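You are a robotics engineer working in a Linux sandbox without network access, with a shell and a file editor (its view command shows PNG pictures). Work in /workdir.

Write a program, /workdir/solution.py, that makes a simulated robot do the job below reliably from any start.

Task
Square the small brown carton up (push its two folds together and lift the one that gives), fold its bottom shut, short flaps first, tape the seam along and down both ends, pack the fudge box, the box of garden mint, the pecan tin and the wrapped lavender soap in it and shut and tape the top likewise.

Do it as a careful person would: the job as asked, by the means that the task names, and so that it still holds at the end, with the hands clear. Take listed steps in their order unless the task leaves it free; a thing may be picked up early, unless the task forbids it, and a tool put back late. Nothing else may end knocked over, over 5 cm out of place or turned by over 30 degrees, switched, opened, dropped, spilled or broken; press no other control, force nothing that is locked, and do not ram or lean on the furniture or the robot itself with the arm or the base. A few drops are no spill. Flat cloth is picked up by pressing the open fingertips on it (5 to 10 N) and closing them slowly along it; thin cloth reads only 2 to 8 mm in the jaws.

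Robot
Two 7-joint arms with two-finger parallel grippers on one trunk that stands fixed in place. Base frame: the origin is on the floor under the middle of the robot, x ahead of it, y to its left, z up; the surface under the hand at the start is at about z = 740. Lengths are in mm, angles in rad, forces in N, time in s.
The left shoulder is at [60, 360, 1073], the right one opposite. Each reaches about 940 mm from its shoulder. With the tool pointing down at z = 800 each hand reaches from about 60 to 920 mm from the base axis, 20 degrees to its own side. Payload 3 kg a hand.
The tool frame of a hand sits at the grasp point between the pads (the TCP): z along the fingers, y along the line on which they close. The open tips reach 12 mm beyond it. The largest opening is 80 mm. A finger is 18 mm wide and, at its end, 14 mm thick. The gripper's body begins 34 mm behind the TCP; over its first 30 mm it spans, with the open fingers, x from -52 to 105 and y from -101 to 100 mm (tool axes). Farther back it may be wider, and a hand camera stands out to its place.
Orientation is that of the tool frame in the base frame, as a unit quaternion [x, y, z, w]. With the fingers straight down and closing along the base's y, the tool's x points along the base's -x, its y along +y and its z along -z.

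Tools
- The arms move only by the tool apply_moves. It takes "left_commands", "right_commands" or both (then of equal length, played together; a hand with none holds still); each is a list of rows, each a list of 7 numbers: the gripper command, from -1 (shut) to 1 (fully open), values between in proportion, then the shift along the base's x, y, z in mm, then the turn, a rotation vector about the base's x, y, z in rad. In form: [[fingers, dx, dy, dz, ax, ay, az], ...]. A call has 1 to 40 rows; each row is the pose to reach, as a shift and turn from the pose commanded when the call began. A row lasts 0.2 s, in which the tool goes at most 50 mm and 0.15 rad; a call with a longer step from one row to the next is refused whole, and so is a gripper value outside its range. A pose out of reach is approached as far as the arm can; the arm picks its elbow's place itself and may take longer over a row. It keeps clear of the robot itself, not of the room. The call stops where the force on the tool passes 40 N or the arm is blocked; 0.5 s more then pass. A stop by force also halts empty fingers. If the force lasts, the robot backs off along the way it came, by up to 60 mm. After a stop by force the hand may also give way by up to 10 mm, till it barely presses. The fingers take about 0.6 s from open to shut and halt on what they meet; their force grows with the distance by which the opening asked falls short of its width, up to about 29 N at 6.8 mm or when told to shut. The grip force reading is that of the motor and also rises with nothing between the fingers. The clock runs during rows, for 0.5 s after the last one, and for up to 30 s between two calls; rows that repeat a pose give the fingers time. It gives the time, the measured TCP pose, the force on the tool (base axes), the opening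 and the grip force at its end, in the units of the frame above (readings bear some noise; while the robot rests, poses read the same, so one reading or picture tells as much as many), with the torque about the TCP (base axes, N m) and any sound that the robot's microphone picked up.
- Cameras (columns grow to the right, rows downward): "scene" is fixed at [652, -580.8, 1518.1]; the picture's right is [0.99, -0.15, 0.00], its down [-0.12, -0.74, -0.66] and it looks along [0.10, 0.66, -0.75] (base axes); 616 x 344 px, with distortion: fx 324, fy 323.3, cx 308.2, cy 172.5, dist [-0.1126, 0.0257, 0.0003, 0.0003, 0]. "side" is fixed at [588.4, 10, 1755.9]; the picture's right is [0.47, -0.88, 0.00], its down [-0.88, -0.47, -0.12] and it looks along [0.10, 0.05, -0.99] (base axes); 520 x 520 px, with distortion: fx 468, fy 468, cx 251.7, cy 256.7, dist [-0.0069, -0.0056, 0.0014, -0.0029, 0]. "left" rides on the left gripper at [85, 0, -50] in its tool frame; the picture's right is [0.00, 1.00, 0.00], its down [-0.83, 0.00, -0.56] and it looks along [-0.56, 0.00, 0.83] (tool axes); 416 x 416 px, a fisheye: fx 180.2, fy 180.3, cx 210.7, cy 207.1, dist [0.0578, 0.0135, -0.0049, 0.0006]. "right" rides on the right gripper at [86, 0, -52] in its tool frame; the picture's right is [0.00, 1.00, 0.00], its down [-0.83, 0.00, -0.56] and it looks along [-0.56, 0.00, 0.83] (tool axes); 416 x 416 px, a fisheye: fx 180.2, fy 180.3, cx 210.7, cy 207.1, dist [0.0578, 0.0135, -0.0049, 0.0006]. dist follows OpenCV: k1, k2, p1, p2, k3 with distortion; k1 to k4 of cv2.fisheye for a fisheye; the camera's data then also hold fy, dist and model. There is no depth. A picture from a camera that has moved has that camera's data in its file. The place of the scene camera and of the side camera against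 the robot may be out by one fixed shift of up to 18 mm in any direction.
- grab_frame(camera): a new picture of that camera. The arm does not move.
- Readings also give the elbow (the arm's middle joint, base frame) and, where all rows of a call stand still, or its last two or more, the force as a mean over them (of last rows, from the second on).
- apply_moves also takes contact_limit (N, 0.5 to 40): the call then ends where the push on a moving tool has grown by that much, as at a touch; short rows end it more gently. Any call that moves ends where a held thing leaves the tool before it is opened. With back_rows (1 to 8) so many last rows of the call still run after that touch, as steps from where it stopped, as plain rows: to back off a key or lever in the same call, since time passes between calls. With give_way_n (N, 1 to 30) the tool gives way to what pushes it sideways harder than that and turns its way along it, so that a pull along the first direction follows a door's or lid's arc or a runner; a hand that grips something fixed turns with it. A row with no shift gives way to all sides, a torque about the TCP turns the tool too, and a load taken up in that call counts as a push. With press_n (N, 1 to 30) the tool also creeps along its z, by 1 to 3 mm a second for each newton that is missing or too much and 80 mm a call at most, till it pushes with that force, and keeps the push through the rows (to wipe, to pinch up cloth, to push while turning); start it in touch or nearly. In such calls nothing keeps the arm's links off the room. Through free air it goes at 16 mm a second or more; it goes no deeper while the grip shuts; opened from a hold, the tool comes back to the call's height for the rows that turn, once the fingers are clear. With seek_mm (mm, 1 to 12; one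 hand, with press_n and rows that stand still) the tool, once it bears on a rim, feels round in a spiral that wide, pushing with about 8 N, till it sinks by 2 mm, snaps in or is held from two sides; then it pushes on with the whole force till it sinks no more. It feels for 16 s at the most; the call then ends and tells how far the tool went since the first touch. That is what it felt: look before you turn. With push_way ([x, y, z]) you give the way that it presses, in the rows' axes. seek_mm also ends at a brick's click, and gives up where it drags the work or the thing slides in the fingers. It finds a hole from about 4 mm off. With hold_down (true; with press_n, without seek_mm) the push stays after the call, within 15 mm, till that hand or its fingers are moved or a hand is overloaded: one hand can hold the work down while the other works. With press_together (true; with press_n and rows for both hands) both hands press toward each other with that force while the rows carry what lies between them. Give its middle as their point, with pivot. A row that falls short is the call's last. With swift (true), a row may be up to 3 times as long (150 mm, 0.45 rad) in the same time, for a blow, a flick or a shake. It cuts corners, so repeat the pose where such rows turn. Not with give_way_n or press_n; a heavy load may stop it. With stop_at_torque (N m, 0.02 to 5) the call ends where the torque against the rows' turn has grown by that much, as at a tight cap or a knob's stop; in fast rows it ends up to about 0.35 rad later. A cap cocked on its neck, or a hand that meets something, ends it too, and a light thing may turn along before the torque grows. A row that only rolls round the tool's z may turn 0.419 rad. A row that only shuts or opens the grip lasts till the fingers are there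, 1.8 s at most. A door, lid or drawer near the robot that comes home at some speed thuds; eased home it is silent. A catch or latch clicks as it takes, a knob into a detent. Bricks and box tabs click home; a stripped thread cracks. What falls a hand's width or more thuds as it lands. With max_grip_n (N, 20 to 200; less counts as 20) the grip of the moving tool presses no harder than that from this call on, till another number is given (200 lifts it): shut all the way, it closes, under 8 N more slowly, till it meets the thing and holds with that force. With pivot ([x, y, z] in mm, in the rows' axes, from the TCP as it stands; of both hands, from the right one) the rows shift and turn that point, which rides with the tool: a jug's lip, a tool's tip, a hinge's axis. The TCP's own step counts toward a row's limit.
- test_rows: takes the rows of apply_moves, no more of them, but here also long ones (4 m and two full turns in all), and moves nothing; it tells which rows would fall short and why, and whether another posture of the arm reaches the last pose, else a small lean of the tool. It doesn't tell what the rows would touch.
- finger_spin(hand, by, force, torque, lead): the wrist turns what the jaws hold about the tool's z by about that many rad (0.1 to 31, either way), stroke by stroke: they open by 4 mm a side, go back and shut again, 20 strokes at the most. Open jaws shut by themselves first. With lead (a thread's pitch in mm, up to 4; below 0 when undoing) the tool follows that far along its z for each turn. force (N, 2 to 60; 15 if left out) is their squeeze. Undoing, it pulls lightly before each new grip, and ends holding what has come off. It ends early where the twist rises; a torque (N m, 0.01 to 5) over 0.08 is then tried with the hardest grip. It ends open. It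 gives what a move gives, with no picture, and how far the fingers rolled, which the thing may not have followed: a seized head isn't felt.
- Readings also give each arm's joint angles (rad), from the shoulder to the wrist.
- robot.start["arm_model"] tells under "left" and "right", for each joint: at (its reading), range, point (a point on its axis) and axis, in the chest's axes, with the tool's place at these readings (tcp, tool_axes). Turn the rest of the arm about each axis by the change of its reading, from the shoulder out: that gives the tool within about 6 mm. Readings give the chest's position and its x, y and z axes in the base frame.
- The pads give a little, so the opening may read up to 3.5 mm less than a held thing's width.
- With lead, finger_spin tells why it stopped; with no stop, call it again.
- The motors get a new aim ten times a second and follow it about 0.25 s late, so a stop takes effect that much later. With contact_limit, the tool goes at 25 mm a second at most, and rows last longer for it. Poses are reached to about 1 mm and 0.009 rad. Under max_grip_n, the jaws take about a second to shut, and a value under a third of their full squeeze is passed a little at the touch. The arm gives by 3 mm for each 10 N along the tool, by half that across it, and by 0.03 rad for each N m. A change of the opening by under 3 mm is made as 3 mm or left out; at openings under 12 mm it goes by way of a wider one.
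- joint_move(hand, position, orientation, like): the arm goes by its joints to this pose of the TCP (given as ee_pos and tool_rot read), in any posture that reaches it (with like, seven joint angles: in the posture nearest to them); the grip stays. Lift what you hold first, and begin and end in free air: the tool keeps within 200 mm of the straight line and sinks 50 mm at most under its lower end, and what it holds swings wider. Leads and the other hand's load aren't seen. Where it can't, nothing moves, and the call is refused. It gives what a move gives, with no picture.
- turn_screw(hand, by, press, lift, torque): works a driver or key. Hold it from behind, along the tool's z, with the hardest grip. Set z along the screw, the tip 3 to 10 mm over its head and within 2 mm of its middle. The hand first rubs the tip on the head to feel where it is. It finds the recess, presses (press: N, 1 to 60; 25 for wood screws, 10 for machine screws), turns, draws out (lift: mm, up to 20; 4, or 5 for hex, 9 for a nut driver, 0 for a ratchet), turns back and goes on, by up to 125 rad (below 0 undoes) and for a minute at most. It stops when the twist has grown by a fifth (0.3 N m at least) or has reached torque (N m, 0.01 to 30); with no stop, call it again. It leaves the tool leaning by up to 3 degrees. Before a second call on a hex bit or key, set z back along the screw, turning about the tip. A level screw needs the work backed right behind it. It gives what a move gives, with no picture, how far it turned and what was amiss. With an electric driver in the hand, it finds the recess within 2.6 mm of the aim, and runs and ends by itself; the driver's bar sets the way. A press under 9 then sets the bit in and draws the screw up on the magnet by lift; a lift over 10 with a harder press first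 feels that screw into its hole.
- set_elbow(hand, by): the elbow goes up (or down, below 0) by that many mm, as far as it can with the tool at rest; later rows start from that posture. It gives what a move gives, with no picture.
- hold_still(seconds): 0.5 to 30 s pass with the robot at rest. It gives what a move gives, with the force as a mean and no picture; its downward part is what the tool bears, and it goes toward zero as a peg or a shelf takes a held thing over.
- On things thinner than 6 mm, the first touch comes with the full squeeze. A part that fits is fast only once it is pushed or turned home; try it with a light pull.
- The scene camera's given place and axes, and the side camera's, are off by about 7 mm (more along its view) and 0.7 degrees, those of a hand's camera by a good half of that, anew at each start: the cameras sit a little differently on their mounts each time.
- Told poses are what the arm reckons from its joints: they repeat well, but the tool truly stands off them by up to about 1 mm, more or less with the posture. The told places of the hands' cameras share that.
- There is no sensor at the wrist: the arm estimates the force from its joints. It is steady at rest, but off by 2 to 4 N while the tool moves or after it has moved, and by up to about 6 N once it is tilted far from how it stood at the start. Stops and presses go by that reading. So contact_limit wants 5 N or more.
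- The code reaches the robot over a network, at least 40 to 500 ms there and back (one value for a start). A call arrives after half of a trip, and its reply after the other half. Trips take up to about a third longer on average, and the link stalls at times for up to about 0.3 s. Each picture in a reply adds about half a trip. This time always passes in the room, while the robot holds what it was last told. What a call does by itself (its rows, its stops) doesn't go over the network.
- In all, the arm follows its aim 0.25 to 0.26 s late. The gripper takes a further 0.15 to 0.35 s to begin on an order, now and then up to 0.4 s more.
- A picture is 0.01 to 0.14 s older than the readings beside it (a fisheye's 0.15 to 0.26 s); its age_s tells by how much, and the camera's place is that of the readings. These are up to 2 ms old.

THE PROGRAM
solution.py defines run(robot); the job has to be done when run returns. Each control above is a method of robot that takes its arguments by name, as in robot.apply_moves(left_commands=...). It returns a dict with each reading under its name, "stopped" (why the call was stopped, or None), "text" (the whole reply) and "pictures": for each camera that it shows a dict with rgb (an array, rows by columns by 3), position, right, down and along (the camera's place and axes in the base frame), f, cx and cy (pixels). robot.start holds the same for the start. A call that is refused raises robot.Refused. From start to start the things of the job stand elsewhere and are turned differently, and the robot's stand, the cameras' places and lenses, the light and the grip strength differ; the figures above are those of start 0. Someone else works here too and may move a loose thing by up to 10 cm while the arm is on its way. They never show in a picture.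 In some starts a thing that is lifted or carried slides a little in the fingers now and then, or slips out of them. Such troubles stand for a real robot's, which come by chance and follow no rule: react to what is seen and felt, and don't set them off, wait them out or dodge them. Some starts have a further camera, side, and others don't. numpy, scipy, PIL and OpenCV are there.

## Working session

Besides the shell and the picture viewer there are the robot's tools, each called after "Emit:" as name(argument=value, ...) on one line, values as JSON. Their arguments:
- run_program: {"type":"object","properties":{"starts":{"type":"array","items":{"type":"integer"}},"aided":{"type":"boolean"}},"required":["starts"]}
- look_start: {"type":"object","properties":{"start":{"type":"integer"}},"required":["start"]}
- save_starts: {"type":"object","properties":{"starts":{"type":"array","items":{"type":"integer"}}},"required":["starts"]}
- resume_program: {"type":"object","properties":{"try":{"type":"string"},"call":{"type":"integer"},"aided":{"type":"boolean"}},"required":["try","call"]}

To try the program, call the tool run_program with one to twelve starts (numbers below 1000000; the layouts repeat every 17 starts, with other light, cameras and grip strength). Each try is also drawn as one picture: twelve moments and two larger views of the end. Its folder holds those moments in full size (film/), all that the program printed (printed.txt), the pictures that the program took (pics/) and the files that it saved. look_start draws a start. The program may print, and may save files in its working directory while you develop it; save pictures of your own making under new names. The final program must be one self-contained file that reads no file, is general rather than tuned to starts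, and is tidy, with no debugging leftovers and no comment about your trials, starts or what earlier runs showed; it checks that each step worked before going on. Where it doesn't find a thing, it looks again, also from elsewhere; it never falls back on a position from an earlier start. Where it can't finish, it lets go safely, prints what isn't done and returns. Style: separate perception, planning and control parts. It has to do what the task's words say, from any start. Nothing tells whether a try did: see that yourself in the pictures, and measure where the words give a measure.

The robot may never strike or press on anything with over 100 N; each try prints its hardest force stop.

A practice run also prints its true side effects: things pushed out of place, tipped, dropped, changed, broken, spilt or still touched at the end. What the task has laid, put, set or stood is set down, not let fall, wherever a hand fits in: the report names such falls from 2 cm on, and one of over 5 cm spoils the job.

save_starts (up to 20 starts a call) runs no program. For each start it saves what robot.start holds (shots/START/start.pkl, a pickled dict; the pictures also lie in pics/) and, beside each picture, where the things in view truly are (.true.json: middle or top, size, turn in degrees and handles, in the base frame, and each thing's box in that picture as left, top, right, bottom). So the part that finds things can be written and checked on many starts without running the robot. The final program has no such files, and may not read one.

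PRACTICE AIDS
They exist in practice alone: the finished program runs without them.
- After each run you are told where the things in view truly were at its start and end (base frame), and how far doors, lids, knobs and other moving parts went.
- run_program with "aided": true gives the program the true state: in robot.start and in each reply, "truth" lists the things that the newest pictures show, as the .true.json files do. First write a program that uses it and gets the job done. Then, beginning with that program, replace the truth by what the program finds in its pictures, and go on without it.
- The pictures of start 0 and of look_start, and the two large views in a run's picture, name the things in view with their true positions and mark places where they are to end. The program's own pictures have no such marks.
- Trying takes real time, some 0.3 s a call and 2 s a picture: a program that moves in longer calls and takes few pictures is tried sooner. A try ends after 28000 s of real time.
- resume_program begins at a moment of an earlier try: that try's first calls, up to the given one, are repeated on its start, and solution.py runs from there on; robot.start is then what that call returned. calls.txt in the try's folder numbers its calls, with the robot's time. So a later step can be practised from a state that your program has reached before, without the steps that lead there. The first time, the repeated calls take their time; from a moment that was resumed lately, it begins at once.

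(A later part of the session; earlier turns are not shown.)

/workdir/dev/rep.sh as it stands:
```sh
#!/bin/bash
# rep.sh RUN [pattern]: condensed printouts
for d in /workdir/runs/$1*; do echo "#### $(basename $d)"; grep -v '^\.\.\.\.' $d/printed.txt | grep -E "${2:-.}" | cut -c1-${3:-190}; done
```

```bash
cd /workdir; for s in 64 54 52 56 60 63; do dev/rep.sh 097_start$s '[a-z]' 175 | sed -n '/DROP/,$p' | grep -v 'in hand\|look #.*a0.[6-9]' | awk '!/gun #/ || /None/' ; echo; done
```

```text
DROP 0 in 4 8 #96 at [ 748.9 -447.4  996.3] w 21.8
  HANDLE slide 67.0
    #98 lay_gun_down:1839 F[1 4 9][-3  0  2] w79.9,0.0 stopped in row 8 (right hand): the held thing left the tool; the commanded pose is now the
Starting the step anew: stopped in row 8 (right hand): the held thing left the tool; the commanded pose is now the measured one.
   shift plate up [ 945.9 -578.4  -12.4] beyond 377
    #117 come_down_on:1891 F[0 2 3][-2  2  2] w79.5,0.0  right hand out of reach, approached as far as the arm can: row 3 (row 3: the arm is stretched; short by 8.0 mm
Starting the step anew: a hand could not reach its place.
   shift plate up [ 950.8 -575.9  -12.9] beyond 380
    #127 come_down_on:1891 F[1 1 2][-2  1  2] w79.5,0.0  right hand out of reach, approached as far as the arm can: row 3 (row 3: the arm is stretched; short by 9.0 mm
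Starting the step anew: a hand could not reach its place.
   shift plate up [ 949.8 -568.1  -13.2] beyond 377
    #137 come_down_on:1891 F[1 1 2][-1  2  2] w79.5,0.0  right hand out of reach, approached as far as the arm can: row 3 (row 3: the arm is stretched; short by 8.0 mm
Starting the step anew: a hand could not reach its place.
  gun #145 None err None ([944.0, -559.0, 767.0], [726.0, 809.0], 175)
  gun #147 None err None ([944.0, -559.0, 767.0], [726.0, 809.0], 175)
   shift plate up [ 947.1 -557.4  -14.7] beyond 370
    #156 come_down_on:1891 F[0 0 2][-1  1  2] w79.5,0.0  right hand out of reach, approached as far as the arm can: row 3 (row 3: the arm is stretched; short by 4.0 mm
Starting the step anew: a hand could not reach its place.
   shift plate up [ 946.6 -552.   -15.9] beyond 368
    #166 come_down_on:1891 F[0 1 4][-1  1  1] w79.5,0.0  right hand out of reach, approached as far as the arm can: row 4 (row 4: the arm is stretched; short by 19.0 m
Starting the step anew: a hand could not reach its place.
   shift plate up [ 942.5 -544.3  -16.1] beyond 361
    #176 come_down_on:1891 F[0 3 4][-2  2  2] w79.5,0.0  right hand out of reach, approached as far as the arm can: row 4 (row 4: the arm is stretched; short by 14.0 m
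Starting the step anew: a hand could not reach its place.
   shift plate up [ 943.1 -536.2  -16.4] beyond 359
    #186 come_down_on:1891 F[0 0 2][-1  1  1] w79.5,0.0  right hand out of reach, approached as far as the arm can: row 4 (row 4: the arm is stretched; short by 12.0 m
Starting the step anew: a hand could not reach its place.
    #188 withdraw:1587 F[0 3 1][-1  2  1] w79.5,14.1  left hand out of reach, approached as far as the arm can: row 3 (row 3: the arm is stretched; short by 7.0 mm 
FAILED the tape gun does not get back to its place
    #191 withdraw:1587 F[0 4 1][-1  1  2] w79.5,28.1  left hand out of reach, approached as far as the arm can: row 3 (row 3: the arm is stretched; short by 12.0 mm

DROP 0 ready 2 3 #97 at [ 828.1 -226.1 1030.6] w 22.0
  HANDLE slide 111.0
    #99 lay_gun_down:1839 F[-1  2  9][ 0 -1  1] w80.0,0.0 stopped in row 29 (right hand): the held thing left the tool; the commanded pose is now th
Starting the step anew: stopped in row 29 (right hand): the held thing left the tool; the commanded pose is now the measured one.
   shift on its plate [ 744.8 -421.6  -19.6] beyond 169
  RECOVERED; carton moved [-7.2  0.1 -0.1]
    #149 probe:2222 F[-1  0  0][ 2 -2  0] w79.8,27.0  heard: thud, thud
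DROP 1 back 4 10 #151 at [ 534.7 -287.6 1056.5] w 0.0
  gun #160 None err None ([705.0, -379.0, 769.0], [740.0, 798.0], 0)
  gun #162 None err None ([705.0, -379.0, 769.0], [740.0, 798.0], 0)
  gun #164 None err None ([705.0, -379.0, 769.0], [740.0, 798.0], 0)
  gun #166 None err None ([705.0, -379.0, 769.0], [740.0, 798.0], 0)
FAILED the tape gun is not to be seen

DROP 0 in 8 8 #95 at [ 830.6 -375.  1030.6] w 0.0
    #100 locate:1540 F[1 0 0][4 6 2] w79.8,79.8  right hand out of reach, approached as far as the arm can: row 6 (row 6: joint 7 at its end (1 is at the shoul
    #101 jm travel right [-0.1, 0.8, -0.3, 1.3, 1.5, 1.6, 2.1] -> [-0.2  0.7 -0.   1.1  0.   1.3 -0.4] 
  gun #105 None err None ([749.0, -317.0, 769.0], [740.0, 798.0], 0)
  gun #107 None err None ([749.0, -317.0, 769.0], [740.0, 798.0], 0)
   shift on its plate [ 750.4 -316.6 -142.4] beyond 64
    #117 come_down_on:1892 F[0 0 0][3 1 0] w79.8,0.0 stopped in row 4 (right hand): the force on the tool changed by as much as was asked; the 
   shift on its plate [ 766.9 -454.8 -142.5] beyond 187
  RECOVERED; carton moved [-11.3   1.   -2. ]
DROP 1 in 5 8 #158 at [ 774.8 -455.4 1004.9] w 21.7
  HANDLE slide 84.0
    #160 lay_gun_down:1839 F[0 2 8][1 0 0] w79.8,22.0 stopped in row 27 (right hand): the force on the tool passed its limit at 40 N (the readin
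Starting the step anew: stopped in row 27 (right hand): the force on the tool passed its limit at 40 N (the readings are from after the stop); the commanded pose is now the me
    #161 withdraw:1582 F[3 1 6][1 0 1] w79.8,21.7 stopped in row 2 (right hand): the force on the tool changed by as much as was asked; the 
  RECOVERED; carton moved [-0.  -0.6  0.3]
    #193 probe:2222 F[ 2  1 14][4 5 4] w79.0,27.4  heard: thud
DROP 2 ready 2 3 #195 at [ 846.5 -299.4 1030.6] w 22.0
  HANDLE slide 122.0
  RECOVERED; carton moved [-14.2   4.4  -0.7]
    #216 move_by_flap:1759 F[ 0  0 -1][-3  2 27] w79.8,73.7 
Starting the step anew: no flap is between the fingers.
    #226 move_by_flap:1759 F[ 1 -1 -1][-6  2 33] w79.8,73.7 
Starting the step anew: no flap is between the fingers.
    #235 move_by_flap:1758 F[2 1 1][-4  2 26] w79.8,73.3 
    #236 move_by_flap:1759 F[2 0 0][-2  0 17] w79.8,74.5 stopped in row 4 (right hand): the force on the tool passed its limit at 46 N (the reading
Starting the step anew: stopped in row 4 (right hand): the force on the tool passed its limit at 46 N (the readings are from after the stop); the commanded pose is now the mea
FAILED the carton does not come out as it should

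DROP 0 in 5 8 #97 at [ 744.2 -311.3 1004.9] w 27.2
  HANDLE slide 104.0
  RECOVERED; carton moved [-15.3   4.6  -1.4]
DROP 1 back 2 10 #131 at [ 468.1 -212.4 1088. ] w 23.2
  HANDLE slide 96.0
  RECOVERED; carton moved [0.4 0.3 0.1]
DROP 2 in 5 8 #165 at [ 729.1 -309.  1004.9] w 26.8
  HANDLE slide 97.0
  RECOVERED; carton moved [-14.9   7.   -0.3]
    #184 move_by_flap:1758 F[-1 -1 -3][ 0  2 -1] w79.6,76.0  right hand out of reach, approached as far as the arm can: row 15 (row 15: the arm would meet the other arm; s
Starting the step anew: a hand could not reach its place.
    #186 withdraw:1587 F[ 0 -2 -1][1 1 0] w79.6,80.0  right hand out of reach, approached as far as the arm can: row 2 (row 2: the arm would meet the other arm; sho
    #193 move_by_flap:1758 F[ 0 -1  0][ 0  0 -1] w79.6,76.0  right hand out of reach, approached as far as the arm can: row 15 (row 15: the arm would meet the other arm; s
Starting the step anew: a hand could not reach its place.
    #195 withdraw:1587 F[-1 -2 -3][ 1  0 -1] w79.6,80.0 stopped in row 1 (left hand): the arm was blocked (arm near the other arm); the commanded  left hand out of reach, appr
    #202 move_by_flap:1758 F[ 0  0 -1][2 1 0] w79.6,76.0  right hand out of reach, approached as far as the arm can: row 15 (row 15: the arm would meet the other arm; s
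Starting the step anew: a hand could not reach its place.
    #204 withdraw:1587 F[ 1 -1 -1][ 0  1 -1] w79.6,80.0 stopped in row 2 (left hand): the arm was blocked (arm near the other arm); the commanded  right hand out of reach, app
FAILED the carton does not come out as it should

DROP 0 back 6 10 #99 at [ 599.6 -387.7 1025. ] w 26.4
  HANDLE slide 89.0
  RECOVERED; carton moved [-1.7 -0.4  0.1]
    #119 hold_down:1847 F[-3  0 22][0 0 1] w78.4,80.0 
    #129 probe:2214 F[-3  1 11][-4  1  2] w79.7,0.0 stopped in row 7 (right hand): the held thing left the tool; the commanded pose is now the
FAILED stopped in row 7 (right hand): the held thing left the tool; the commanded pose is now the measured one

DROP 0 back 10 10 #100 at [ 744.1 -517.4  962. ] w 22.8
  HANDLE slide 48.0
  RECOVERED; carton moved [0.8 0.9 0.1]
DROP 1 in 7 8 #133 at [ 852.1 -369.  1022. ] w 0.0
    #138 locate:1540 F[0 1 1][-1 -3 -2] w79.7,80.1  right hand out of reach, approached as far as the arm can: row 7 (row 7: joint 7 at its end (1 is at the shoul
    #139 jm travel right [-0.2, 0.8, -0.2, 1.2, 1.5, 1.5, 2.1] -> [-0.1  0.7 -0.2  1.1  0.1  1.5 -0.1] 
  gun #143 None err None ([857.0, -298.0, 769.0], [740.0, 798.0], 0)
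   shift on its plate [ 858.  -299.6 -176. ] beyond 64
   shift on its plate [ 852.7 -430.7 -171.2] beyond 162
    #168 come_down_on:1891 F[0 1 0][ 0 -2 -1] w79.7,44.0  right hand out of reach, approached as far as the arm can: row 8 (row 8: the arm is stretched; short by 17.0 m
Starting the step anew: a hand could not reach its place.
    #171 withdraw:1588 F[1 0 0][ 2 -3 -1] w79.7,58.0  right hand out of reach, approached as far as the arm can: row 3 (row 3: joint 4 at its end (1 is at the shoul
    #172 locate:1540 F[0 0 0][0 0 0] w79.7,80.1  right hand out of reach, approached as far as the arm can: row 4 (row 4: joint 4 at its end (1 is at the shoul
    #173 jm travel right [-0.1, 1.4, 0.8, 0.1, -0.8, 1.7, -2.9] -> [-0.1  0.7 -0.   1.1 -0.   1.5 -0.2] 
   shift on its plate [ 853.1 -430.6 -171.3] beyond 162
    #179 come_down_on:1891 F[0 0 0][ 0 -2  2] w79.7,44.0  right hand out of reach, approached as far as the arm can: row 8 (row 8: the arm is stretched; short by 18.0 m
Starting the step anew: a hand could not reach its place.
   shift on its plate [ 852.7 -430.7 -171.2] beyond 162
    #189 come_down_on:1891 F[-1  2  1][ 1 -1 -1] w79.7,44.0  right hand out of reach, approached as far as the arm can: row 8 (row 8: the arm is stretched; short by 19.0 m
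Starting the step anew: a hand could not reach its place.
   shift on its plate [ 852.8 -430.6 -171.1] beyond 162
    #199 come_down_on:1891 F[0 0 1][-1 -2 -1] w79.7,44.0  right hand out of reach, approached as far as the arm can: row 8 (row 8: the arm is stretched; short by 17.0 m
Starting the step anew: a hand could not reach its place.
   shift on its plate [ 852.6 -430.8 -171. ] beyond 162
    #209 come_down_on:1891 F[0 0 2][ 0 -2  0] w79.7,44.0  right hand out of reach, approached as far as the arm can: row 8 (row 8: the arm is stretched; short by 17.0 m
Starting the step anew: a hand could not reach its place.
   shift on its plate [ 852.9 -430.7 -171.2] beyond 162
    #219 come_down_on:1891 F[1 0 1][ 0 -2  1] w79.7,44.0  right hand out of reach, approached as far as the arm can: row 8 (row 8: the arm is stretched; short by 18.0 m
Starting the step anew: a hand could not reach its place.
FAILED the tape gun does not get back to its place
```

```bash
cd /workdir; ls; wc -l src/*; cat src/a_base.py src/b_models.py
```

```text
dev
pics
runs
shots
solution.py
src
start0
v
  111 src/a_base.py
  260 src/b_models.py
  418 src/c_perception.py
  510 src/d_planning.py
  165 src/e_control.py
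  604 src/f_job.py
 2068 total
"""Makes up a flat carton, tapes its bottom, packs four things in it and tapes its top.

The parts, in order: geometry, the model of the carton, perception, planning, control, the job.
Lengths are in mm and angles in degrees, in the base frame unless a comment says otherwise.
"""
import math
from contextlib import contextmanager, suppress
from dataclasses import dataclass, replace
from functools import lru_cache, partial
from typing import NamedTuple

import cv2
import numpy as np
from scipy.spatial.transform import Rotation

HANDS = ('left', 'right')
SIDE = {'left': 1, 'right': -1}
TABLE = 740.0


class Trouble(Exception):
    """A step did not come out as it should."""


class OutOfReach(Trouble):
    """An arm could not follow its way."""


# ======================================================================================
# Geometry
# ======================================================================================

def vec(*values):
    return np.array(values, float)


X, Y, Z = np.eye(3)


def unit(v):
    return v / np.linalg.norm(v)


def cross(a, b):
    return vec(a[1] * b[2] - a[2] * b[1], a[2] * b[0] - a[0] * b[2], a[0] * b[1] - a[1] * b[0])


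def sin(angle):
    return math.sin(math.radians(angle))


def cos(angle):
    return math.cos(math.radians(angle))


def wrap(angle, period=360.0):
    return (angle + period / 2) % period - period / 2


def level(heading):
    """The level unit vector with this heading."""
    return vec(cos(heading), sin(heading), 0)


def heading_of(v):
    return math.degrees(math.atan2(v[1], v[0]))


def about(axis, angle):
    return Rotation.from_rotvec(unit(axis) * math.radians(angle)).as_matrix()


def at_height(p, z):
    return vec(p[0], p[1], z)


def grid_of(*axes):
    """Every combination of the values, one to a row."""
    return np.stack(np.meshgrid(*axes), -1).reshape(-1, len(axes)).astype(float)


def tool_axes(fingers, closing):
    """The tool's rotation from the way its fingers point and the line on which they close."""
    z = unit(fingers)
    y = unit(closing - z * (closing @ z))
    return np.column_stack([cross(y, z), y, z])


def downward(camera_way, lean=0.0):
    """A hand that points down, camera toward camera_way, wrist leaning to the camera's side."""
    fingers = -Z * cos(lean) - camera_way * sin(lean)
    return tool_axes(fingers, cross(camera_way, Z))


DOWN = downward(-X)


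class Pose(NamedTuple):
    """Where a hand is: its TCP, its rotation and the opening of its jaws."""
    p: np.ndarray
    R: np.ndarray
    grip: float

    def shifted(self, by):
        return self._replace(p=self.p + by)

    def at_height(self, z):
        return self._replace(p=at_height(self.p, z))

    def opened(self, grip):
        return self._replace(grip=grip)


# ======================================================================================
# Models of the things
# ======================================================================================

class Prism:
    """A convex outline drawn out along z, with points along its edges."""

    def __init__(self, outline, half_height, spacing):
        corners = np.column_stack([outline, np.zeros(len(outline))])
        sides = np.roll(corners, -1, 0) - corners
        outward = np.array([unit(np.cross(side, Z)) for side in sides])
        self.normals = np.vstack([outward, Z, -Z])
        self.offsets = np.r_[(outward * corners).sum(1), half_height, half_height]
        samples = []
        for k, (corner, side) in enumerate(zip(corners, sides)):
            low, high = corner - Z * half_height, corner + Z * half_height
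            for start, run, other in ((high, side, Z), (low, side, -Z),
                                      (low, high - low, outward[k - 1])):
                count = round(np.linalg.norm(run) / spacing)
                samples += [(start + run * (i + 0.5) / count, unit(run), outward[k], other)
                            for i in range(count)]
        self.points, self.tangents, self.faces_a, self.faces_b = np.array(samples).swapaxes(0, 1)


@lru_cache(None)
def cuboid(length, width, height, spacing):
    corners = np.array([(1, -1), (1, 1), (-1, 1), (-1, -1)]) * (length / 2, width / 2)
    return Prism(corners, height / 2, spacing)


@lru_cache(None)
def cylinder(diameter, height):
    corners = [level(angle)[:2] * diameter / 2 for angle in range(0, 360, 15)]
    return Prism(corners, height / 2, diameter / 8)


class Block(NamedTuple):
    """A prism in its place."""
    shape: Prism
    centre: np.ndarray
    axes: np.ndarray

    def entry(self, eye, rays):
        """How far along each ray, as a share of it, the block is met."""
        normals = self.shape.normals @ self.axes.T
        room = self.shape.offsets - normals @ (eye - self.centre)
        rate = rays @ normals.T
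        share = room / np.where(np.abs(rate) < 1e-9, 1e-9, rate)
        near = np.where(rate <= -1e-9, share, 0).max(1)
        far = np.where(rate > -1e-9, share, np.inf).min(1)
        return np.where(near < far, near, np.inf)


@dataclass(frozen=True)
class Thing:
    """Something that rests on the table, with the heading of its long axis."""
    x: float
    y: float
    heading: float

    @property
    def u(self):
        return level(self.heading)

    @property
    def v(self):
        return level(self.heading + 90)

    def point(self, u, v, z):
        return vec(self.x, self.y, z) + self.u * u + self.v * v

    def beyond(self, points, length, width):
        """How far the points lie outside a rectangle about the thing, seen from above."""
        offsets = points - self.point(0, 0, 0)
        return np.maximum(np.abs(offsets @ self.u) - length / 2, np.abs(offsets @ self.v) - width / 2)

    def moved(self, x, y, heading):
        return replace(self, x=x, y=y, heading=heading)

    def facing(self, heading, period=180):
        """The same thing, told from the end that is nearer to this heading."""
        return replace(self, heading=heading + wrap(self.heading - heading, period))


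def place_of(thing):
    return vec(thing.x, thing.y, thing.heading)


def distance(a, b):
    return math.hypot(a.x - b.x, a.y - b.y)


def is_at(thing, goal):
    x, y, heading = place_of(thing) - place_of(goal)
    return abs(x) < 20 and abs(y) < 25 and abs(wrap(heading)) < 8


CARD = 3.5
LENGTH, WIDTH, FLAP = 210.0, 150.0, 75.0
LONG_HEIGHT, SHORT_HEIGHT = 101.0, 94.0
FLAT_LENGTH, FLAT_WIDTH = LENGTH + WIDTH, LONG_HEIGHT + 2 * FLAP
SLOT = 3.5
FAR_END, NEAR_END, LEFT_SIDE, RIGHT_SIDE = range(4)
SHORT_FLAPS, LONG_FLAPS = (FAR_END, NEAR_END), (LEFT_SIDE, RIGHT_SIDE)
LYING, ON_FLAPS, ON_END, UPRIGHT = 'lying', 'on its flaps', 'on its end', 'upright'


@dataclass(frozen=True)
class Carton(Thing):
    """The carton: a tube of four walls with a flap at either end of each.

    corner is the angle between its walls. flaps are the angles, positive inward, of the flaps
    that are up, at +u, -u, +v and -v; on its end, of those that point toward -u.
    """
    stance: str = LYING
    corner: float = 2.0
    flaps: tuple = (0.0, 0.0, 0.0, 0.0)
    other_flaps: tuple = (0.0, 0.0, 0.0, 0.0)
    colour = 'card'

    @property
    def centre(self):
        height = {LYING: CARD + WIDTH / 2 * sin(self.corner), ON_FLAPS: LONG_HEIGHT / 2 + FLAP,
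                  ON_END: LENGTH / 2 + CARD, UPRIGHT: (LONG_HEIGHT + CARD) / 2}[self.stance]
        return vec(self.x, self.y, TABLE + height)

    @property
    def top(self):
        """The middle of the upper face when the flaps are shut."""
        return self.centre + Z * (LONG_HEIGHT + CARD) / 2

    def facing(self, heading):
        if abs(wrap(self.heading - heading)) <= 90:
            return self
        a, b, c, d = self.flaps
        e, f, g, h = self.other_flaps
        return replace(super().facing(heading), flaps=(b, a, d, c), other_flaps=(f, e, h, g))

    def with_flaps(self, which, angle):
        return replace(self, flaps=tuple(angle if k in which else old
                                         for k, old in enumerate(self.flaps)))

    def walls(self):
        """For each wall its middle, its outward normal, the tube's axis, its length and height."""
        along, across, axis = {LYING: (self.u, Z, -self.v), ON_END: (Z, self.v, -self.u)}.get(
            self.stance, (self.u, self.v, Z))
        slant = along * cos(self.corner) + across * sin(self.corner)
        normal = along * sin(self.corner) - across * cos(self.corner)
        centre = self.centre
        short = [(centre + s * (along * LENGTH + normal * CARD) / 2, s * normal, axis,
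                  WIDTH, SHORT_HEIGHT) for s in (1, -1)]
        long = [(centre + s * (slant * WIDTH + across * CARD) / 2, s * across, axis,
                 LENGTH, LONG_HEIGHT) for s in (1, -1)]
        return short + long

    def hinge(self, flap):
        """The middle of an upper flap's hinge, and the way inward from it."""
        middle, normal, axis, _, height = self.walls()[flap]
        return middle + axis * height / 2, -normal

    def blocks(self):
        """The four walls, the four upper flaps and the four others."""
        walls = self.walls()
        blocks = []
        for middle, normal, axis, length, height in walls:
            axes = np.column_stack([cross(axis, normal), axis, normal])
            blocks.append(Block(cuboid(length, height, CARD, 10), middle, axes))
        for end, angles in ((1, self.flaps), (-1, self.other_flaps)):
            for (middle, normal, axis, length, height), angle in zip(walls, angles):
                out = end * axis * cos(angle) - normal * sin(angle)
                side = cross(axis, normal)
                blocks.append(Block(cuboid(length - 2 * SLOT, FLAP, CARD, 10),
                                    middle + (end * axis * height + out * FLAP) / 2,
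                                    np.column_stack([side, out, cross(side, out)])))
        return blocks


class Kind(NamedTuple):
    """One of the things to pack: its looks, how well a picture has to agree with it, its size."""
    name: str
    colour: str
    agreement: float
    length: float
    width: float
    height: float


FUDGE = Kind('fudge box', 'white', 0.62, 78, 50, 32)
MINT = Kind('box of garden mint', 'green', 0.45, 72, 48, 40)
TIN = Kind('pecan tin', 'red', 0.38, 55, 55, 38)
SOAP = Kind('wrapped lavender soap', 'purple', 0.45, 71, 48, 22)
KINDS = (FUDGE, MINT, TIN, SOAP)
TRAY_SIDE, TRAY_FLOOR = 212.0, TABLE + 4


@dataclass(frozen=True)
class Item(Thing):
    kind: Kind = FUDGE
    foot: float = TRAY_FLOOR

    @property
    def colour(self):
        return self.kind.colour

    def blocks(self):
        *_, length, width, height = self.kind
        shape = cylinder(length, height) if length == width else cuboid(length, width, height, 6)
        return [Block(shape, self.point(0, 0, self.foot + height / 2), about(Z, self.heading))]


def tray_under(items):
    """The tray, which looks like the table, from the things that stand in rows on it."""
    x, y, _ = np.mean([place_of(item) for item in items], 0)
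    return Thing(x, y, next(item.heading for item in items if item.kind is not TIN))


ON_PLATE, ON_BACK, PLATE_UP = 'on its plate', 'on its back', 'plate up'


@dataclass(frozen=True)
class Gun(Thing):
    """The tape gun with its nose toward +u. It lies on its side plate unless it has fallen."""
    stance: str = ON_PLATE

    @property
    def colour(self):
        return 'blue or orange' if self.stance == ON_BACK else 'blue'

    @property
    def axes(self):
        pitch, roll = {ON_PLATE: (0, 0), ON_BACK: (-20, -90), PLATE_UP: (-4, 180)}[self.stance]
        return about(Z, self.heading) @ about(Y, pitch) @ about(X, roll)

    def part(self, *place):
        """Where a point is that is given in the gun's own axes."""
        return self.point(0, 0, TABLE + (49 if self.stance == ON_BACK else 29)) + self.axes @ place

    def blocks(self):
        """What shows of the roll or of its blue core, and of the handle."""
        handle = (cuboid(134, 20, 30, 8), (-87, -17.5, 0))
        parts = {ON_PLATE: [(cylinder(75, 2), (37.5, 9, 24)), handle],
                 ON_BACK: [(cylinder(107, 50), (37.5, 9, 0)), handle],
                 PLATE_UP: [(cuboid(50, 20, 2, 8), (35, 33, -24)),
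                            (cuboid(94, 20, 30, 8), (-107, -17.5, 0))]}[self.stance]
        return [Block(shape, self.part(*place), self.axes) for shape, place in parts]


class Handle(Thing):
    """The part of the gun's handle that shows however the gun lies."""
    colour = 'blue'

    def blocks(self):
        return [Block(cuboid(94, 20, 30, 8), self.point(0, 0, TABLE + 27), about(Z, self.heading))]

    def gun(self, stance, turn):
        gun = Gun(0, 0, self.heading + turn, stance)
        x, y, _ = self.point(0, 0, 0) - gun.part(-107, -17.5, 0)
        return gun.moved(x, y, wrap(gun.heading))
```

```bash
cd /workdir; cat src/d_planning.py
```

```text
# ======================================================================================
# Planning: places for the carton
# ======================================================================================

ACROSS, ALONG = -90.0, -20.0
FLAT_OUTLINE = cuboid(FLAT_LENGTH, FLAT_WIDTH, 1, 25).points[:, :2]
SQUARING_ROOM = np.array([(-212, -40), (-212, -10), (-212, 10), (-212, 40), (205, 0), (220, 0)])


def shortfall(value, wanted):
    return np.maximum(wanted - value, 0) ** 2


def crowding(table, places, points, wanted):
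    """How far these points of a thing fall short of the wanted room, at each x, y and heading."""
    x, y, heading = np.moveaxis(np.asarray(places, float)[..., None], -2, 0)
    c, s = np.cos(np.radians(heading)), np.sin(np.radians(heading))
    u, v = points.T
    room = table.room(np.stack([x + u * c - v * s, y + u * s + v * c], -1))
    return shortfall(room, wanted).sum(-1)


def squaring_place(table, carton, slack):
    """A place where the flat carton can be squared: its own, if that is within slack of the best."""
    best = vec(max(table.edge + 95, 650), -130, ACROSS - 4)
    grid = grid_of(range(-30, 31, 15), range(-100, 101, 10), range(-20, 21, 4))
    places = np.vstack([place_of(carton), best + grid])
    costs = ((((places - best) / (25, 60, 9)) ** 2).sum(1)
             + crowding(table, places, FLAT_OUTLINE, 15) / 100
             + crowding(table, places, SQUARING_ROOM, 15) / 30)
    costs[places[:, 0] < table.edge + 75] += 100
    costs[0] -= slack
    return carton.moved(*places[costs.argmin()])


def sliding_way(table, carton, goal):
    """Places along a way on which the flat carton passes the other things."""
    start, end = place_of(carton), place_of(goal)
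    end[2] = start[2] + wrap(end[2] - start[2])
    middle = (start + end) / 2
    turns = vec(-0.5, 0, 0.5) * (end[2] - start[2])
    vias = middle + grid_of(range(-40, 41, 20), range(-120, 121, 20), turns)
    vias = vias[vias[:, 0] >= min(start[0], end[0], table.edge + 80) - 1]
    ways = np.concatenate([np.linspace(start, vias, 8, False), np.linspace(vias, end, 9)])
    costs = crowding(table, ways, FLAT_OUTLINE, 15).sum(0) + ((vias - middle) ** 2).sum(1) / 10
    return ways[:, costs.argmin()]


def working_place(table, carton, heading, room):
    """A place near the table's front edge, in the left hand's reach, with this much room around it."""
    best = vec(max(table.edge + 125, 620), -110, heading)
    places = best + grid_of((0, -15, -30, -40), range(-110, 90, 5), [0])
    stretch = np.linalg.norm(places[:, :2] - shoulder('left')[:2], axis=1)
    costs = (crowding(table, places, np.zeros((1, 2)), room) + 3 * shortfall(814 - stretch, 0)
             + ((places - best) ** 2 / (3, 20, 1)).sum(1))
    return carton.moved(*places[costs.argmin()])


def packing_place(table, carton, items):
    """A place that the left hand reaches and that leaves it room to take the things."""
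    def cost(place):
        goal = carton.moved(*place)
        total = ((place - best) ** 2 / (20, 20, 10)).sum()
        for packing in PACKINGS:
            total += shortfall(clearance(goal, packing.grip(items[packing.kind], goal)), 30)
            total += shortfall(spare_reach('left', packing.release(goal).at_height(900)), 35)
        return total
    best = vec(max(table.edge + 115, 620), -100, ACROSS - 15)
    places = best + grid_of((0, -20, -40), range(-100, 21, 10), (0, 8, 16, 24))
    return carton.moved(*min(places, key=cost))


# ======================================================================================
# Planning: poses of the hands
# ======================================================================================

CAMERA_IN_HAND = vec(85, 0, -50)
FINGERTIP = vec(9, 14, 12)
HAND_BODY = np.array([(x, y, z) for z in (-34, -115) for x, y in (
    *((x, y) for x in (-20, 20) for y in (-101, -60, 60, 101)),
    *((x, y) for x in (-52, 65, 110) for y in (-30, 30)))])
WRIST, WRIST_OFFSET, ARM = 210.0, 88.0, 715.0


def shoulder(hand):
    return vec(60, 360 * SIDE[hand], 1073)


def spare_reach(hand, pose):
    x, y, z = pose.R.T @ (pose.p - shoulder(hand))
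    return ARM - math.hypot(math.hypot(x, y) - WRIST_OFFSET, z - WRIST)


def clearance(carton, pose, spread=FLAP):
    """How far the hand's body stays from the carton, whose long flaps stand out by spread."""
    return carton.beyond(pose.p + HAND_BODY @ pose.R.T, LENGTH + 2 * CARD, WIDTH + 2 * spread).min()


def within_reach(hand, pose):
    toward = unit(at_height(shoulder(hand) - pose.p, 0))
    return pose.shifted(toward * max(0, 30 - spare_reach(hand, pose)))


def looking(hand, target, side, away, height):
    """A hand whose camera looks at the target from this heading, so far away and so high."""
    eye = target + level(side) * away + Z * height
    for lean in np.linspace(max(0.0, math.degrees(math.atan2(away, height)) - 16), -10, 6):
        R = downward(level(side), lean)
        pose = Pose(eye - R @ CAMERA_IN_HAND, R, 80)
        if spare_reach(hand, pose) > 30:
            break
    return within_reach(hand, pose)


SURVEY_SHIFTS = (vec(0, 0, 0), vec(70, -60, -30), vec(-90, 60, 0))


def surveying(hand, shift):
    return Pose(vec(620, 170 if hand == 'left' else -300, 1170) + shift, DOWN, 80)


def parked(hand):
    return Pose(vec(560, 240 if hand == 'left' else -360, 1130), DOWN, 80)


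def calibration_poses(carton):
    return [[within_reach(hand, Pose(vec(carton.x - 15, carton.y + 175 * SIDE[hand], z),
                                     about(Z, -SIDE[hand] * twist) @ DOWN, 80)) for hand in HANDS]
            for z, twist in ((1000, 90), (900, 160), (900, 20))]


def watching_poses(carton, side=110):
    return [looking(hand, carton.centre, SIDE[hand] * side, 240, 280) for hand in HANDS]


def tape_watching_poses(carton):
    """One camera on the near end and the seam, the other on the far end and the seam."""
    return [looking('left', carton.top - carton.u * 80, carton.heading + 130, 170, 200),
            looking('right', carton.top + carton.u * 90, carton.heading - 50, 170, 170)]


def touching(point, normal, R, grip=0.0):
    """The pose in which the fingertips meet a surface with this normal at this point."""
    corner = -np.clip(R.T @ normal * 8, -1, 1) * (FINGERTIP + Y * grip / 2)
    return Pose(point - R @ at_height(corner, FINGERTIP[2]), R, grip)


def carried(pose, start, end):
    """The pose that rides with a thing from one of its places to another."""
    turn = about(Z, end.heading - start.heading)
    return pose._replace(p=vec(end.x, end.y, 0) + turn @ (pose.p - vec(start.x, start.y, 0)),
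                         R=turn @ pose.R)


def carrying(pose, start, *stations):
    """The way of a hand that takes a thing from its place through others."""
    way = []
    for a, b in zip((start, *stations), stations):
        count = 1 + int(max(abs(b.heading - a.heading) / 3.5, distance(a, b) / 15))
        way += [carried(pose, start, start.moved(*place))
                for place in np.linspace(place_of(a), place_of(b), count + 1)[1:]]
    return way


def squaring_slide(carton, goal):
    """Stations that end with a pull to the left, in which the table's drag squares the open tube."""
    return [goal.moved(goal.x, min(carton.y, goal.y - 80), goal.heading), goal]


def dragging(carton, way):
    """Two fingertips that press on the flat carton and take it along the way."""
    left = 90 - (way[-1, 2] - way[0, 2]) / 2
    for nearer in range(0, 81, 20):
        middle = vec(carton.x - nearer, carton.y, TABLE + 2 * CARD - 5.5)
        poses = [touching(middle + out * (90 - nearer / 4), Z, downward(out, 12 + nearer / 8))
                 for out in (level(left), -level(left))]
        if min(map(spare_reach, HANDS, poses)) > 15:
            break
    return [[carried(pose, carton, carton.moved(*place)) for pose in poses] for place in way]


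def flattening(carton, poses, first):
    """The way on which fingertips that rest on the half open tube press it flat."""
    radii = [min(WIDTH, (pose.p - carton.centre) @ carton.u + FLAT_LENGTH / 2) for pose in poses]
    return [[pose.shifted((Z * sin(corner) + carton.u * (cos(corner) - 1)) * radius)
             for pose, radius in zip(poses, radii)] for corner in np.arange(2, first + 2, 2)[::-1]]


class Squaring:
    """The poses for squaring: the left hand pushes one fold, the right one lifts the other."""

    def __init__(self, carton):
        self.u = carton.u
        self.start = carton.point((LENGTH + WIDTH * cos(carton.corner)) / 2, 0, TABLE + CARD)
        x, y, _ = self.end(88) - self.u * (LENGTH / 2 + WIDTH * cos(88))
        self.squared = replace(carton, x=x, y=y, corner=88)

    def end(self, corner):
        """The point under the lifted fold, which moves toward the left hand as the tube gets square."""
        return self.start - self.u * np.interp(corner, (55, 88), (0, 60))

    def _fingertip(self, point, way, lean):
        R = downward(way, -lean)
        return Pose(point - R @ (FINGERTIP * (1, 0, 1)), R, 0)

    def pushing(self, corner, squeeze):
        lean = float(np.clip(corner - 18, 0, 52))
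        height = 1.5 + 18 * sin(lean) + min(lean / 6, 3)
        fold = self.end(corner) - self.u * (LENGTH + WIDTH * cos(corner))
        inward = squeeze - CARD * sin(corner) + max(0, height - 5) * cos(corner) / sin(corner)
        return self._fingertip(fold + self.u * inward + Z * (height - CARD), self.u, lean)

    def lifting(self, corner, squeeze):
        fold = self.end(corner) + Z * WIDTH * sin(corner)
        return self._fingertip(fold + self.u * (CARD * sin(corner) - squeeze) - Z * 7.2, -self.u, -4)

    def both(self, corner, squeeze):
        return self.pushing(corner, squeeze), self.lifting(corner, squeeze)

    def clawing(self, corner, along=0.0, up=0.0):
        """The open hand over the lifted fold: one pad behind it, the other fingertip on top."""
        R = tool_axes(-Z * cos(15) - self.u * sin(15), -self.u)
        fold = (self.end(corner) + Z * (WIDTH * sin(corner) + CARD + up)
                + self.u * (CARD * sin(corner) + along))
        return Pose(fold - self.u * 70 / cos(15) - R @ vec(0, 35, FINGERTIP[2]), R, 70)

    def overbending(self, corner, up):
        along = WIDTH * (cos(corner) - cos(88)) - 4
        if corner > 90:
            along -= 18 * cos(corner) / sin(corner)
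        return self.clawing(corner, along, up)


def standing_up(carton):
    """The right hand takes the lying tube by its upper near flap and stands it on its far flaps."""
    away = carton.v
    hinge = carton.centre + (Z * (WIDTH * sin(carton.corner) + CARD) - away * LONG_HEIGHT) / 2
    hinge += carton.u * WIDTH / 2 * cos(carton.corner)
    pinch = Pose(hinge - away * 53, about(Z, -8) @ tool_axes(away, -Z), 0)
    pivot = carton.point(0, FLAT_WIDTH / 2, TABLE)
    way = []
    for angle in range(5, 91, 5):
        turn = about(carton.u, -angle)
        back = (FLAT_WIDTH + WIDTH + CARD) / 2 * min(1, angle / 45)
        way.append(Pose(pivot - away * back + turn @ (pinch.p - pivot), turn @ pinch.R, 0))
    return pinch, way


def flap_plane(carton, flap, angle):
    """A flap's hinge, the way out along the flap at this angle, and its outer face's normal."""
    hinge, inward = carton.hinge(flap)
    return hinge, Z * cos(angle) + inward * sin(angle), Z * sin(angle) - inward * cos(angle)


def pinching(carton, flap, angle, camera_way, out=55):
    hinge, along, _ = flap_plane(carton, flap, angle)
    return Pose(hinge + along * out, tool_axes(-along, cross(camera_way, along)), 0)


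def on_short_flaps(carton, angle, gap=0.0, out=None):
    """Both hands, shut, on the outer faces of the short flaps, turned so as to pass each other."""
    poses = []
    for flap in (NEAR_END, FAR_END):
        hinge, along, normal = flap_plane(carton, flap, angle)
        inward = carton.hinge(flap)[1]
        side = cross(Z, inward)
        R = about(side, -15) @ downward(side * sin(50) - inward * cos(50))
        reach = out or np.interp(angle, (0, 50, 90, 135), (62, 55, 38, 36))
        poses.append(touching(hinge + along * reach + normal * (CARD / 2 + gap) - side * 14,
                              normal, R))
    return poses


def on_long_flaps(carton, angle, gap=0.0):
    """Both hands, half open, on the outer faces of the long flaps."""
    poses = []
    for flap in LONG_FLAPS:
        hinge, along, normal = flap_plane(carton, flap, angle)
        R = downward(-carton.hinge(flap)[1], 25)
        point = hinge + along * np.interp(angle, (0, 50, 90), (60, 56, 40)) + normal * (CARD / 2 + gap)
        corner = vec(-np.clip((65 - angle) / 7, -1, 1), 0, 1) * FINGERTIP
        poses.append(Pose(point - R @ corner, R, 50))
    return poses


def inside_long_flaps(carton, angle, gap=0.0):
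    """Both hands, half open, on the inner faces of the long flaps."""
    poses = []
    for flap in LONG_FLAPS:
        hinge, along, normal = flap_plane(carton, flap, angle)
        point = hinge + along * np.interp(-angle, (0, 60, 110), (56, 52, 48)) - normal * (CARD / 2 + gap)
        poses.append(touching(point, -normal, downward(-carton.hinge(flap)[1], 8), 50))
    return poses


def holding_shut(carton):
    """The open left hand across the near end of the seam, a fingertip on each long flap."""
    return touching(carton.top - carton.u * 70, Z, downward(-carton.u, 40)).opened(80)


def shoving(carton, goal):
    """The open right hand presses on the shut carton and takes it to the goal."""
    press = touching(carton.top - Z * 8, Z, downward(-carton.u, 15)).opened(80)
    return [press, *carrying(press, carton, goal)]


def steadying(carton):
    """The left hand on the left long flap, clear of the tape gun's way."""
    return touching(carton.top + carton.v * 58, Z, downward(carton.v, 30)).opened(40)


class Rolling:
    """Both hands squeeze the long walls and roll the carton a quarter turn away from the robot.
    Where the left arm would be stretched, they also turn it so that the left wrist comes nearer."""

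    def __init__(self, carton):
        self.v, self.start, self.yaw = carton.v, carton.centre, 0
        u = carton.u
        if carton.stance == ON_FLAPS:
            self.camera, self.leans, self.lift = unit(Z - u), (10, 0), 45
            self.hold = self.camera * 9 - u * 35
            after = replace(carton.moved(*carton.point(15, 0, 0)[:2], carton.heading),
                            stance=ON_END, flaps=carton.other_flaps, other_flaps=(90,) * 4)
        else:
            self.camera, self.leans, self.lift = -u, (0, 10), 25
            self.hold = Z * 45 - u * 44
            after = replace(carton.moved(*carton.point(-15, 0, 0)[:2], carton.heading),
                            stance=UPRIGHT)
        spare = spare_reach('left', self.hands(after.centre, 90, 20)[0])
        self.yaw = float(np.clip((45 - spare) / 5, 0, 15))
        self.after = replace(after, heading=after.heading + self.yaw)

    def hands(self, centre, angle, gap):
        turn = about(Z, self.yaw * angle / 90) @ about(self.v, angle)
        lean, camera = np.interp(angle, (0, 90), self.leans), turn @ self.camera
        poses = []
        for side in (turn @ self.v, -turn @ self.v):
            fingers = -side * cos(lean) - camera * sin(lean)
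            R = tool_axes(fingers, cross(fingers, camera))
            point = centre + turn @ self.hold + side * (WIDTH / 2 + CARD + gap)
            poses.append(Pose(point - R @ (FINGERTIP * (1, 0, 1)), R, 60))
        return poses

    def way(self, gap):
        high = self.start + Z * self.lift
        over = at_height(self.after.centre, high[2])
        return [self.hands(high + (over - high) * angle / 90, angle, gap) for angle in range(0, 91, 5)]


GUN_GRIP, GUN_ROLLER = vec(-32, -17.5, -2), vec(143, -48.5, 0)
GUN_CORE, GUN_ROLL, GUN_HANDLE = (37.5, 9, 0), 107.0, 22.0
GUN_NOSE = ((-29, 10), (-25, 12))


def gun_axes(heading, pitch):
    """The gun stood up in its working plane, its nose pitched down."""
    return about(Z, heading) @ about(Y, pitch) @ about(X, 90)


def gun_close_looks(carton, gun):
    target = gun.part(0, 0, 0)
    height = 220 if carton.beyond(target, LENGTH, WIDTH) > 150 else 300
    return [looking('right', target, gun.facing(60).heading + side, 50, height)
            for side in (180, 140)]


def reaching(point, carton):
    """The right hand's shut fingertips at a point, leaning so as to get there past the carton."""
    def pose(turn, lean):
        return touching(point, Z, downward(level(heading_of(shoulder('right') - point) + turn), lean))

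    def cost(choice):
        return (shortfall(spare_reach('right', pose(*choice)), 25) + np.abs(choice) @ (1, 3)
                + shortfall(clearance(carton, pose(*choice), CARD), 35))
    return pose(*min(grid_of(range(-30, 121, 15), range(10, 46, 7)), key=cost))


def gun_toppling(gun, carton):
    """Fingertips that press on the roll of a gun that is on its back and pull it over: onto its
    plate, unless the carton is in the way."""
    roll = at_height(gun.part(*GUN_CORE), TABLE + GUN_ROLL - 6)
    pull = max((-gun.v * 90, gun.v * 90),
               key=lambda pull: min(carton.beyond(roll + pull, LENGTH, WIDTH), 70))
    return reaching(roll, carton), pull


def gun_turning_place(carton, home):
    x, y, _ = carton.point(0, 0, 0) + unit(home.point(0, 0, 0) - carton.point(0, 0, 0)) * 320
    return home.moved(x, y, home.heading)


def gun_pulling(gun, goal, carton):
    """Fingertips that press on the roll's core, and the pull that takes the lying gun to the goal."""
    core = at_height(gun.part(*GUN_CORE), TABLE + 58 - 5)
    return reaching(core, carton), goal.point(0, 0, core[2]) - core


def gun_flipping(gun, goal):
    """A grip on the tail of a gun that is plate up, and the way that turns it end over end: the
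    handle swivels between the pads, so the gun hangs nose down before it is laid on its plate."""
    side = -1 if 40 < gun.heading < 80 else 1

    def hand(p, camera_way, lean):
        return Pose(p, downward(camera_way * side, lean * side), 0)
    tail, high = vec(-135, -17.5, 0), gun.point(0, 0, TABLE + 335)
    down = [hand(goal.part(*tail) + (goal.u * (1 - cos(angle)) + Z * sin(angle)) * 305, -goal.u,
                 min(60, 15 + 0.75 * angle)) for angle in range(80, -1, -10)]
    return [hand(gun.part(*tail), gun.u, -15), hand(high, gun.u, 0), hand(high, -goal.u, 0), *down]


def gun_sliding(gun, turning_place, home):
    """A grip on the handle, and the way that turns the lying gun where it can and slides it home."""
    gun = gun.facing(20, 360)
    grip = Pose(gun.part(-45, *GUN_GRIP[1:]), about(Z, gun.heading + 180 * (gun.heading < -80)) @ DOWN, 0)
    turn = [replace(turning_place, heading=gun.heading), turning_place]
    return [grip, *carrying(grip, gun, *(turn if abs(gun.heading - home.heading) > 30 else []), home)]


def gun_raising(gun):
    """From the grip on the lying gun, the way that stands it up while its nose slides on the table."""
    whole = Rotation.from_matrix(gun_axes(0, 50)).as_rotvec()
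    grip = gun.point(*GUN_GRIP[:2], 0)
    for pull in range(0, 161, 20):
        way = []
        for share in np.linspace(0, 1, 21):
            axes = (about(Z, gun.heading + wrap(ALONG - gun.heading) * min(1, share * 1.5))
                    @ Rotation.from_rotvec(whole * share).as_matrix())
            up = axes[2]
            lowest = min((GUN_ROLLER + Z * z - GUN_GRIP) @ up - radius * math.hypot(up[0], up[1])
                         for z, radius in GUN_NOSE)
            height = TABLE - lowest + max(0, share - 0.65) * 160
            way.append(Pose(at_height(grip - X * pull * min(1, share * 1.5), height), axes @ DOWN, 0))
        if min(spare_reach('right', pose) for pose in way[4:]) > 25:
            break
    return way


def taping(carton, along, up, pitch):
    """The right hand with the gun's roller in the plane of the seam, from the middle of the top."""
    axes = gun_axes(carton.heading, pitch)
    roller = carton.top + carton.u * along + Z * up
    return Pose(roller + axes @ (GUN_GRIP - GUN_ROLLER), axes @ DOWN, 0)


def taping_way(carton, *stations):
    """The poses from one station of the roller to the next, each as along, up and pitch."""
    return [taping(carton, *station) for start, end in zip(stations, stations[1:])
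            for station in np.linspace(start, end, 2 + int(abs(end[2] - start[2]) / 8))[1:]]


class Packing(NamedTuple):
    """How an item is held and where it goes. The palm only fits in the middle of the carton, so the
    things lie in two stacks side by side, and the hand leans to keep its camera over the wall."""
    kind: Kind
    lengthwise: bool
    lean: float
    off_middle: float
    across: float
    release_height: float
    foot: float

    @property
    def span(self):
        return self.kind.length if self.lengthwise else self.kind.width

    def grip(self, item, carton):
        """The handiest pose in which the left hand can take the item beside the carton."""
        outward = heading_of(item.point(0, 0, 0) - shoulder('left'))
        if self.kind is TIN:
            ways = [level(outward + 15)]
        else:
            ways = [item.v, -item.v] if self.lengthwise else [item.u, -item.u]

        def pose(way, extra_lean):
            p = item.point(0, 0, item.foot + self.kind.height + 2) + way * self.off_middle
            return Pose(p, downward(way, -self.lean - extra_lean), min(80, self.span + 22))

        def cost(choice):
            way, extra_lean = choice
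            return (abs(wrap(heading_of(way) - outward - 80)) + 20 * extra_lean
                    + shortfall(spare_reach('left', pose(*choice)), 25)
                    + shortfall(clearance(carton, pose(*choice)), 20))
        return pose(*min(((way, extra_lean) for way in ways for extra_lean in (0, 5, 10)), key=cost))

    def close_looks(self, carton, item):
        grip = self.grip(item, carton).opened(80)
        return [within_reach('left', grip.shifted(Z * height - grip.R[:, 0] * 40))
                for height in (190, 135)]

    def release(self, carton):
        return Pose(carton.point(0, self.across, self.release_height),
                    downward(carton.v, -self.lean), 0)

    def way_in(self, carton):
        """Down past the rim nearer to the middle, and only then out toward the wall."""
        release = self.release(carton)
        inner = release.shifted(-carton.v * 10 * np.sign(self.across - self.off_middle))
        past_rim = carton.top[2] + self.kind.height - 4
        return [inner.at_height(900), inner.at_height(past_rim), release.at_height(past_rim - 8),
                release]

    def packed(self, carton):
        x, y, _ = carton.point(0, self.across - self.off_middle, 0)
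        return Item(x, y, carton.heading + (0 if self.lengthwise else 90), self.kind, self.foot)


PACKINGS = (Packing(FUDGE, False, 12, 27, -6, 790, 747), Packing(MINT, True, 24, 0, 40, 789, 747),
            Packing(TIN, False, 18, 0, 40, 827, 787), Packing(SOAP, False, 10, 25, -8, 800, 779))
```

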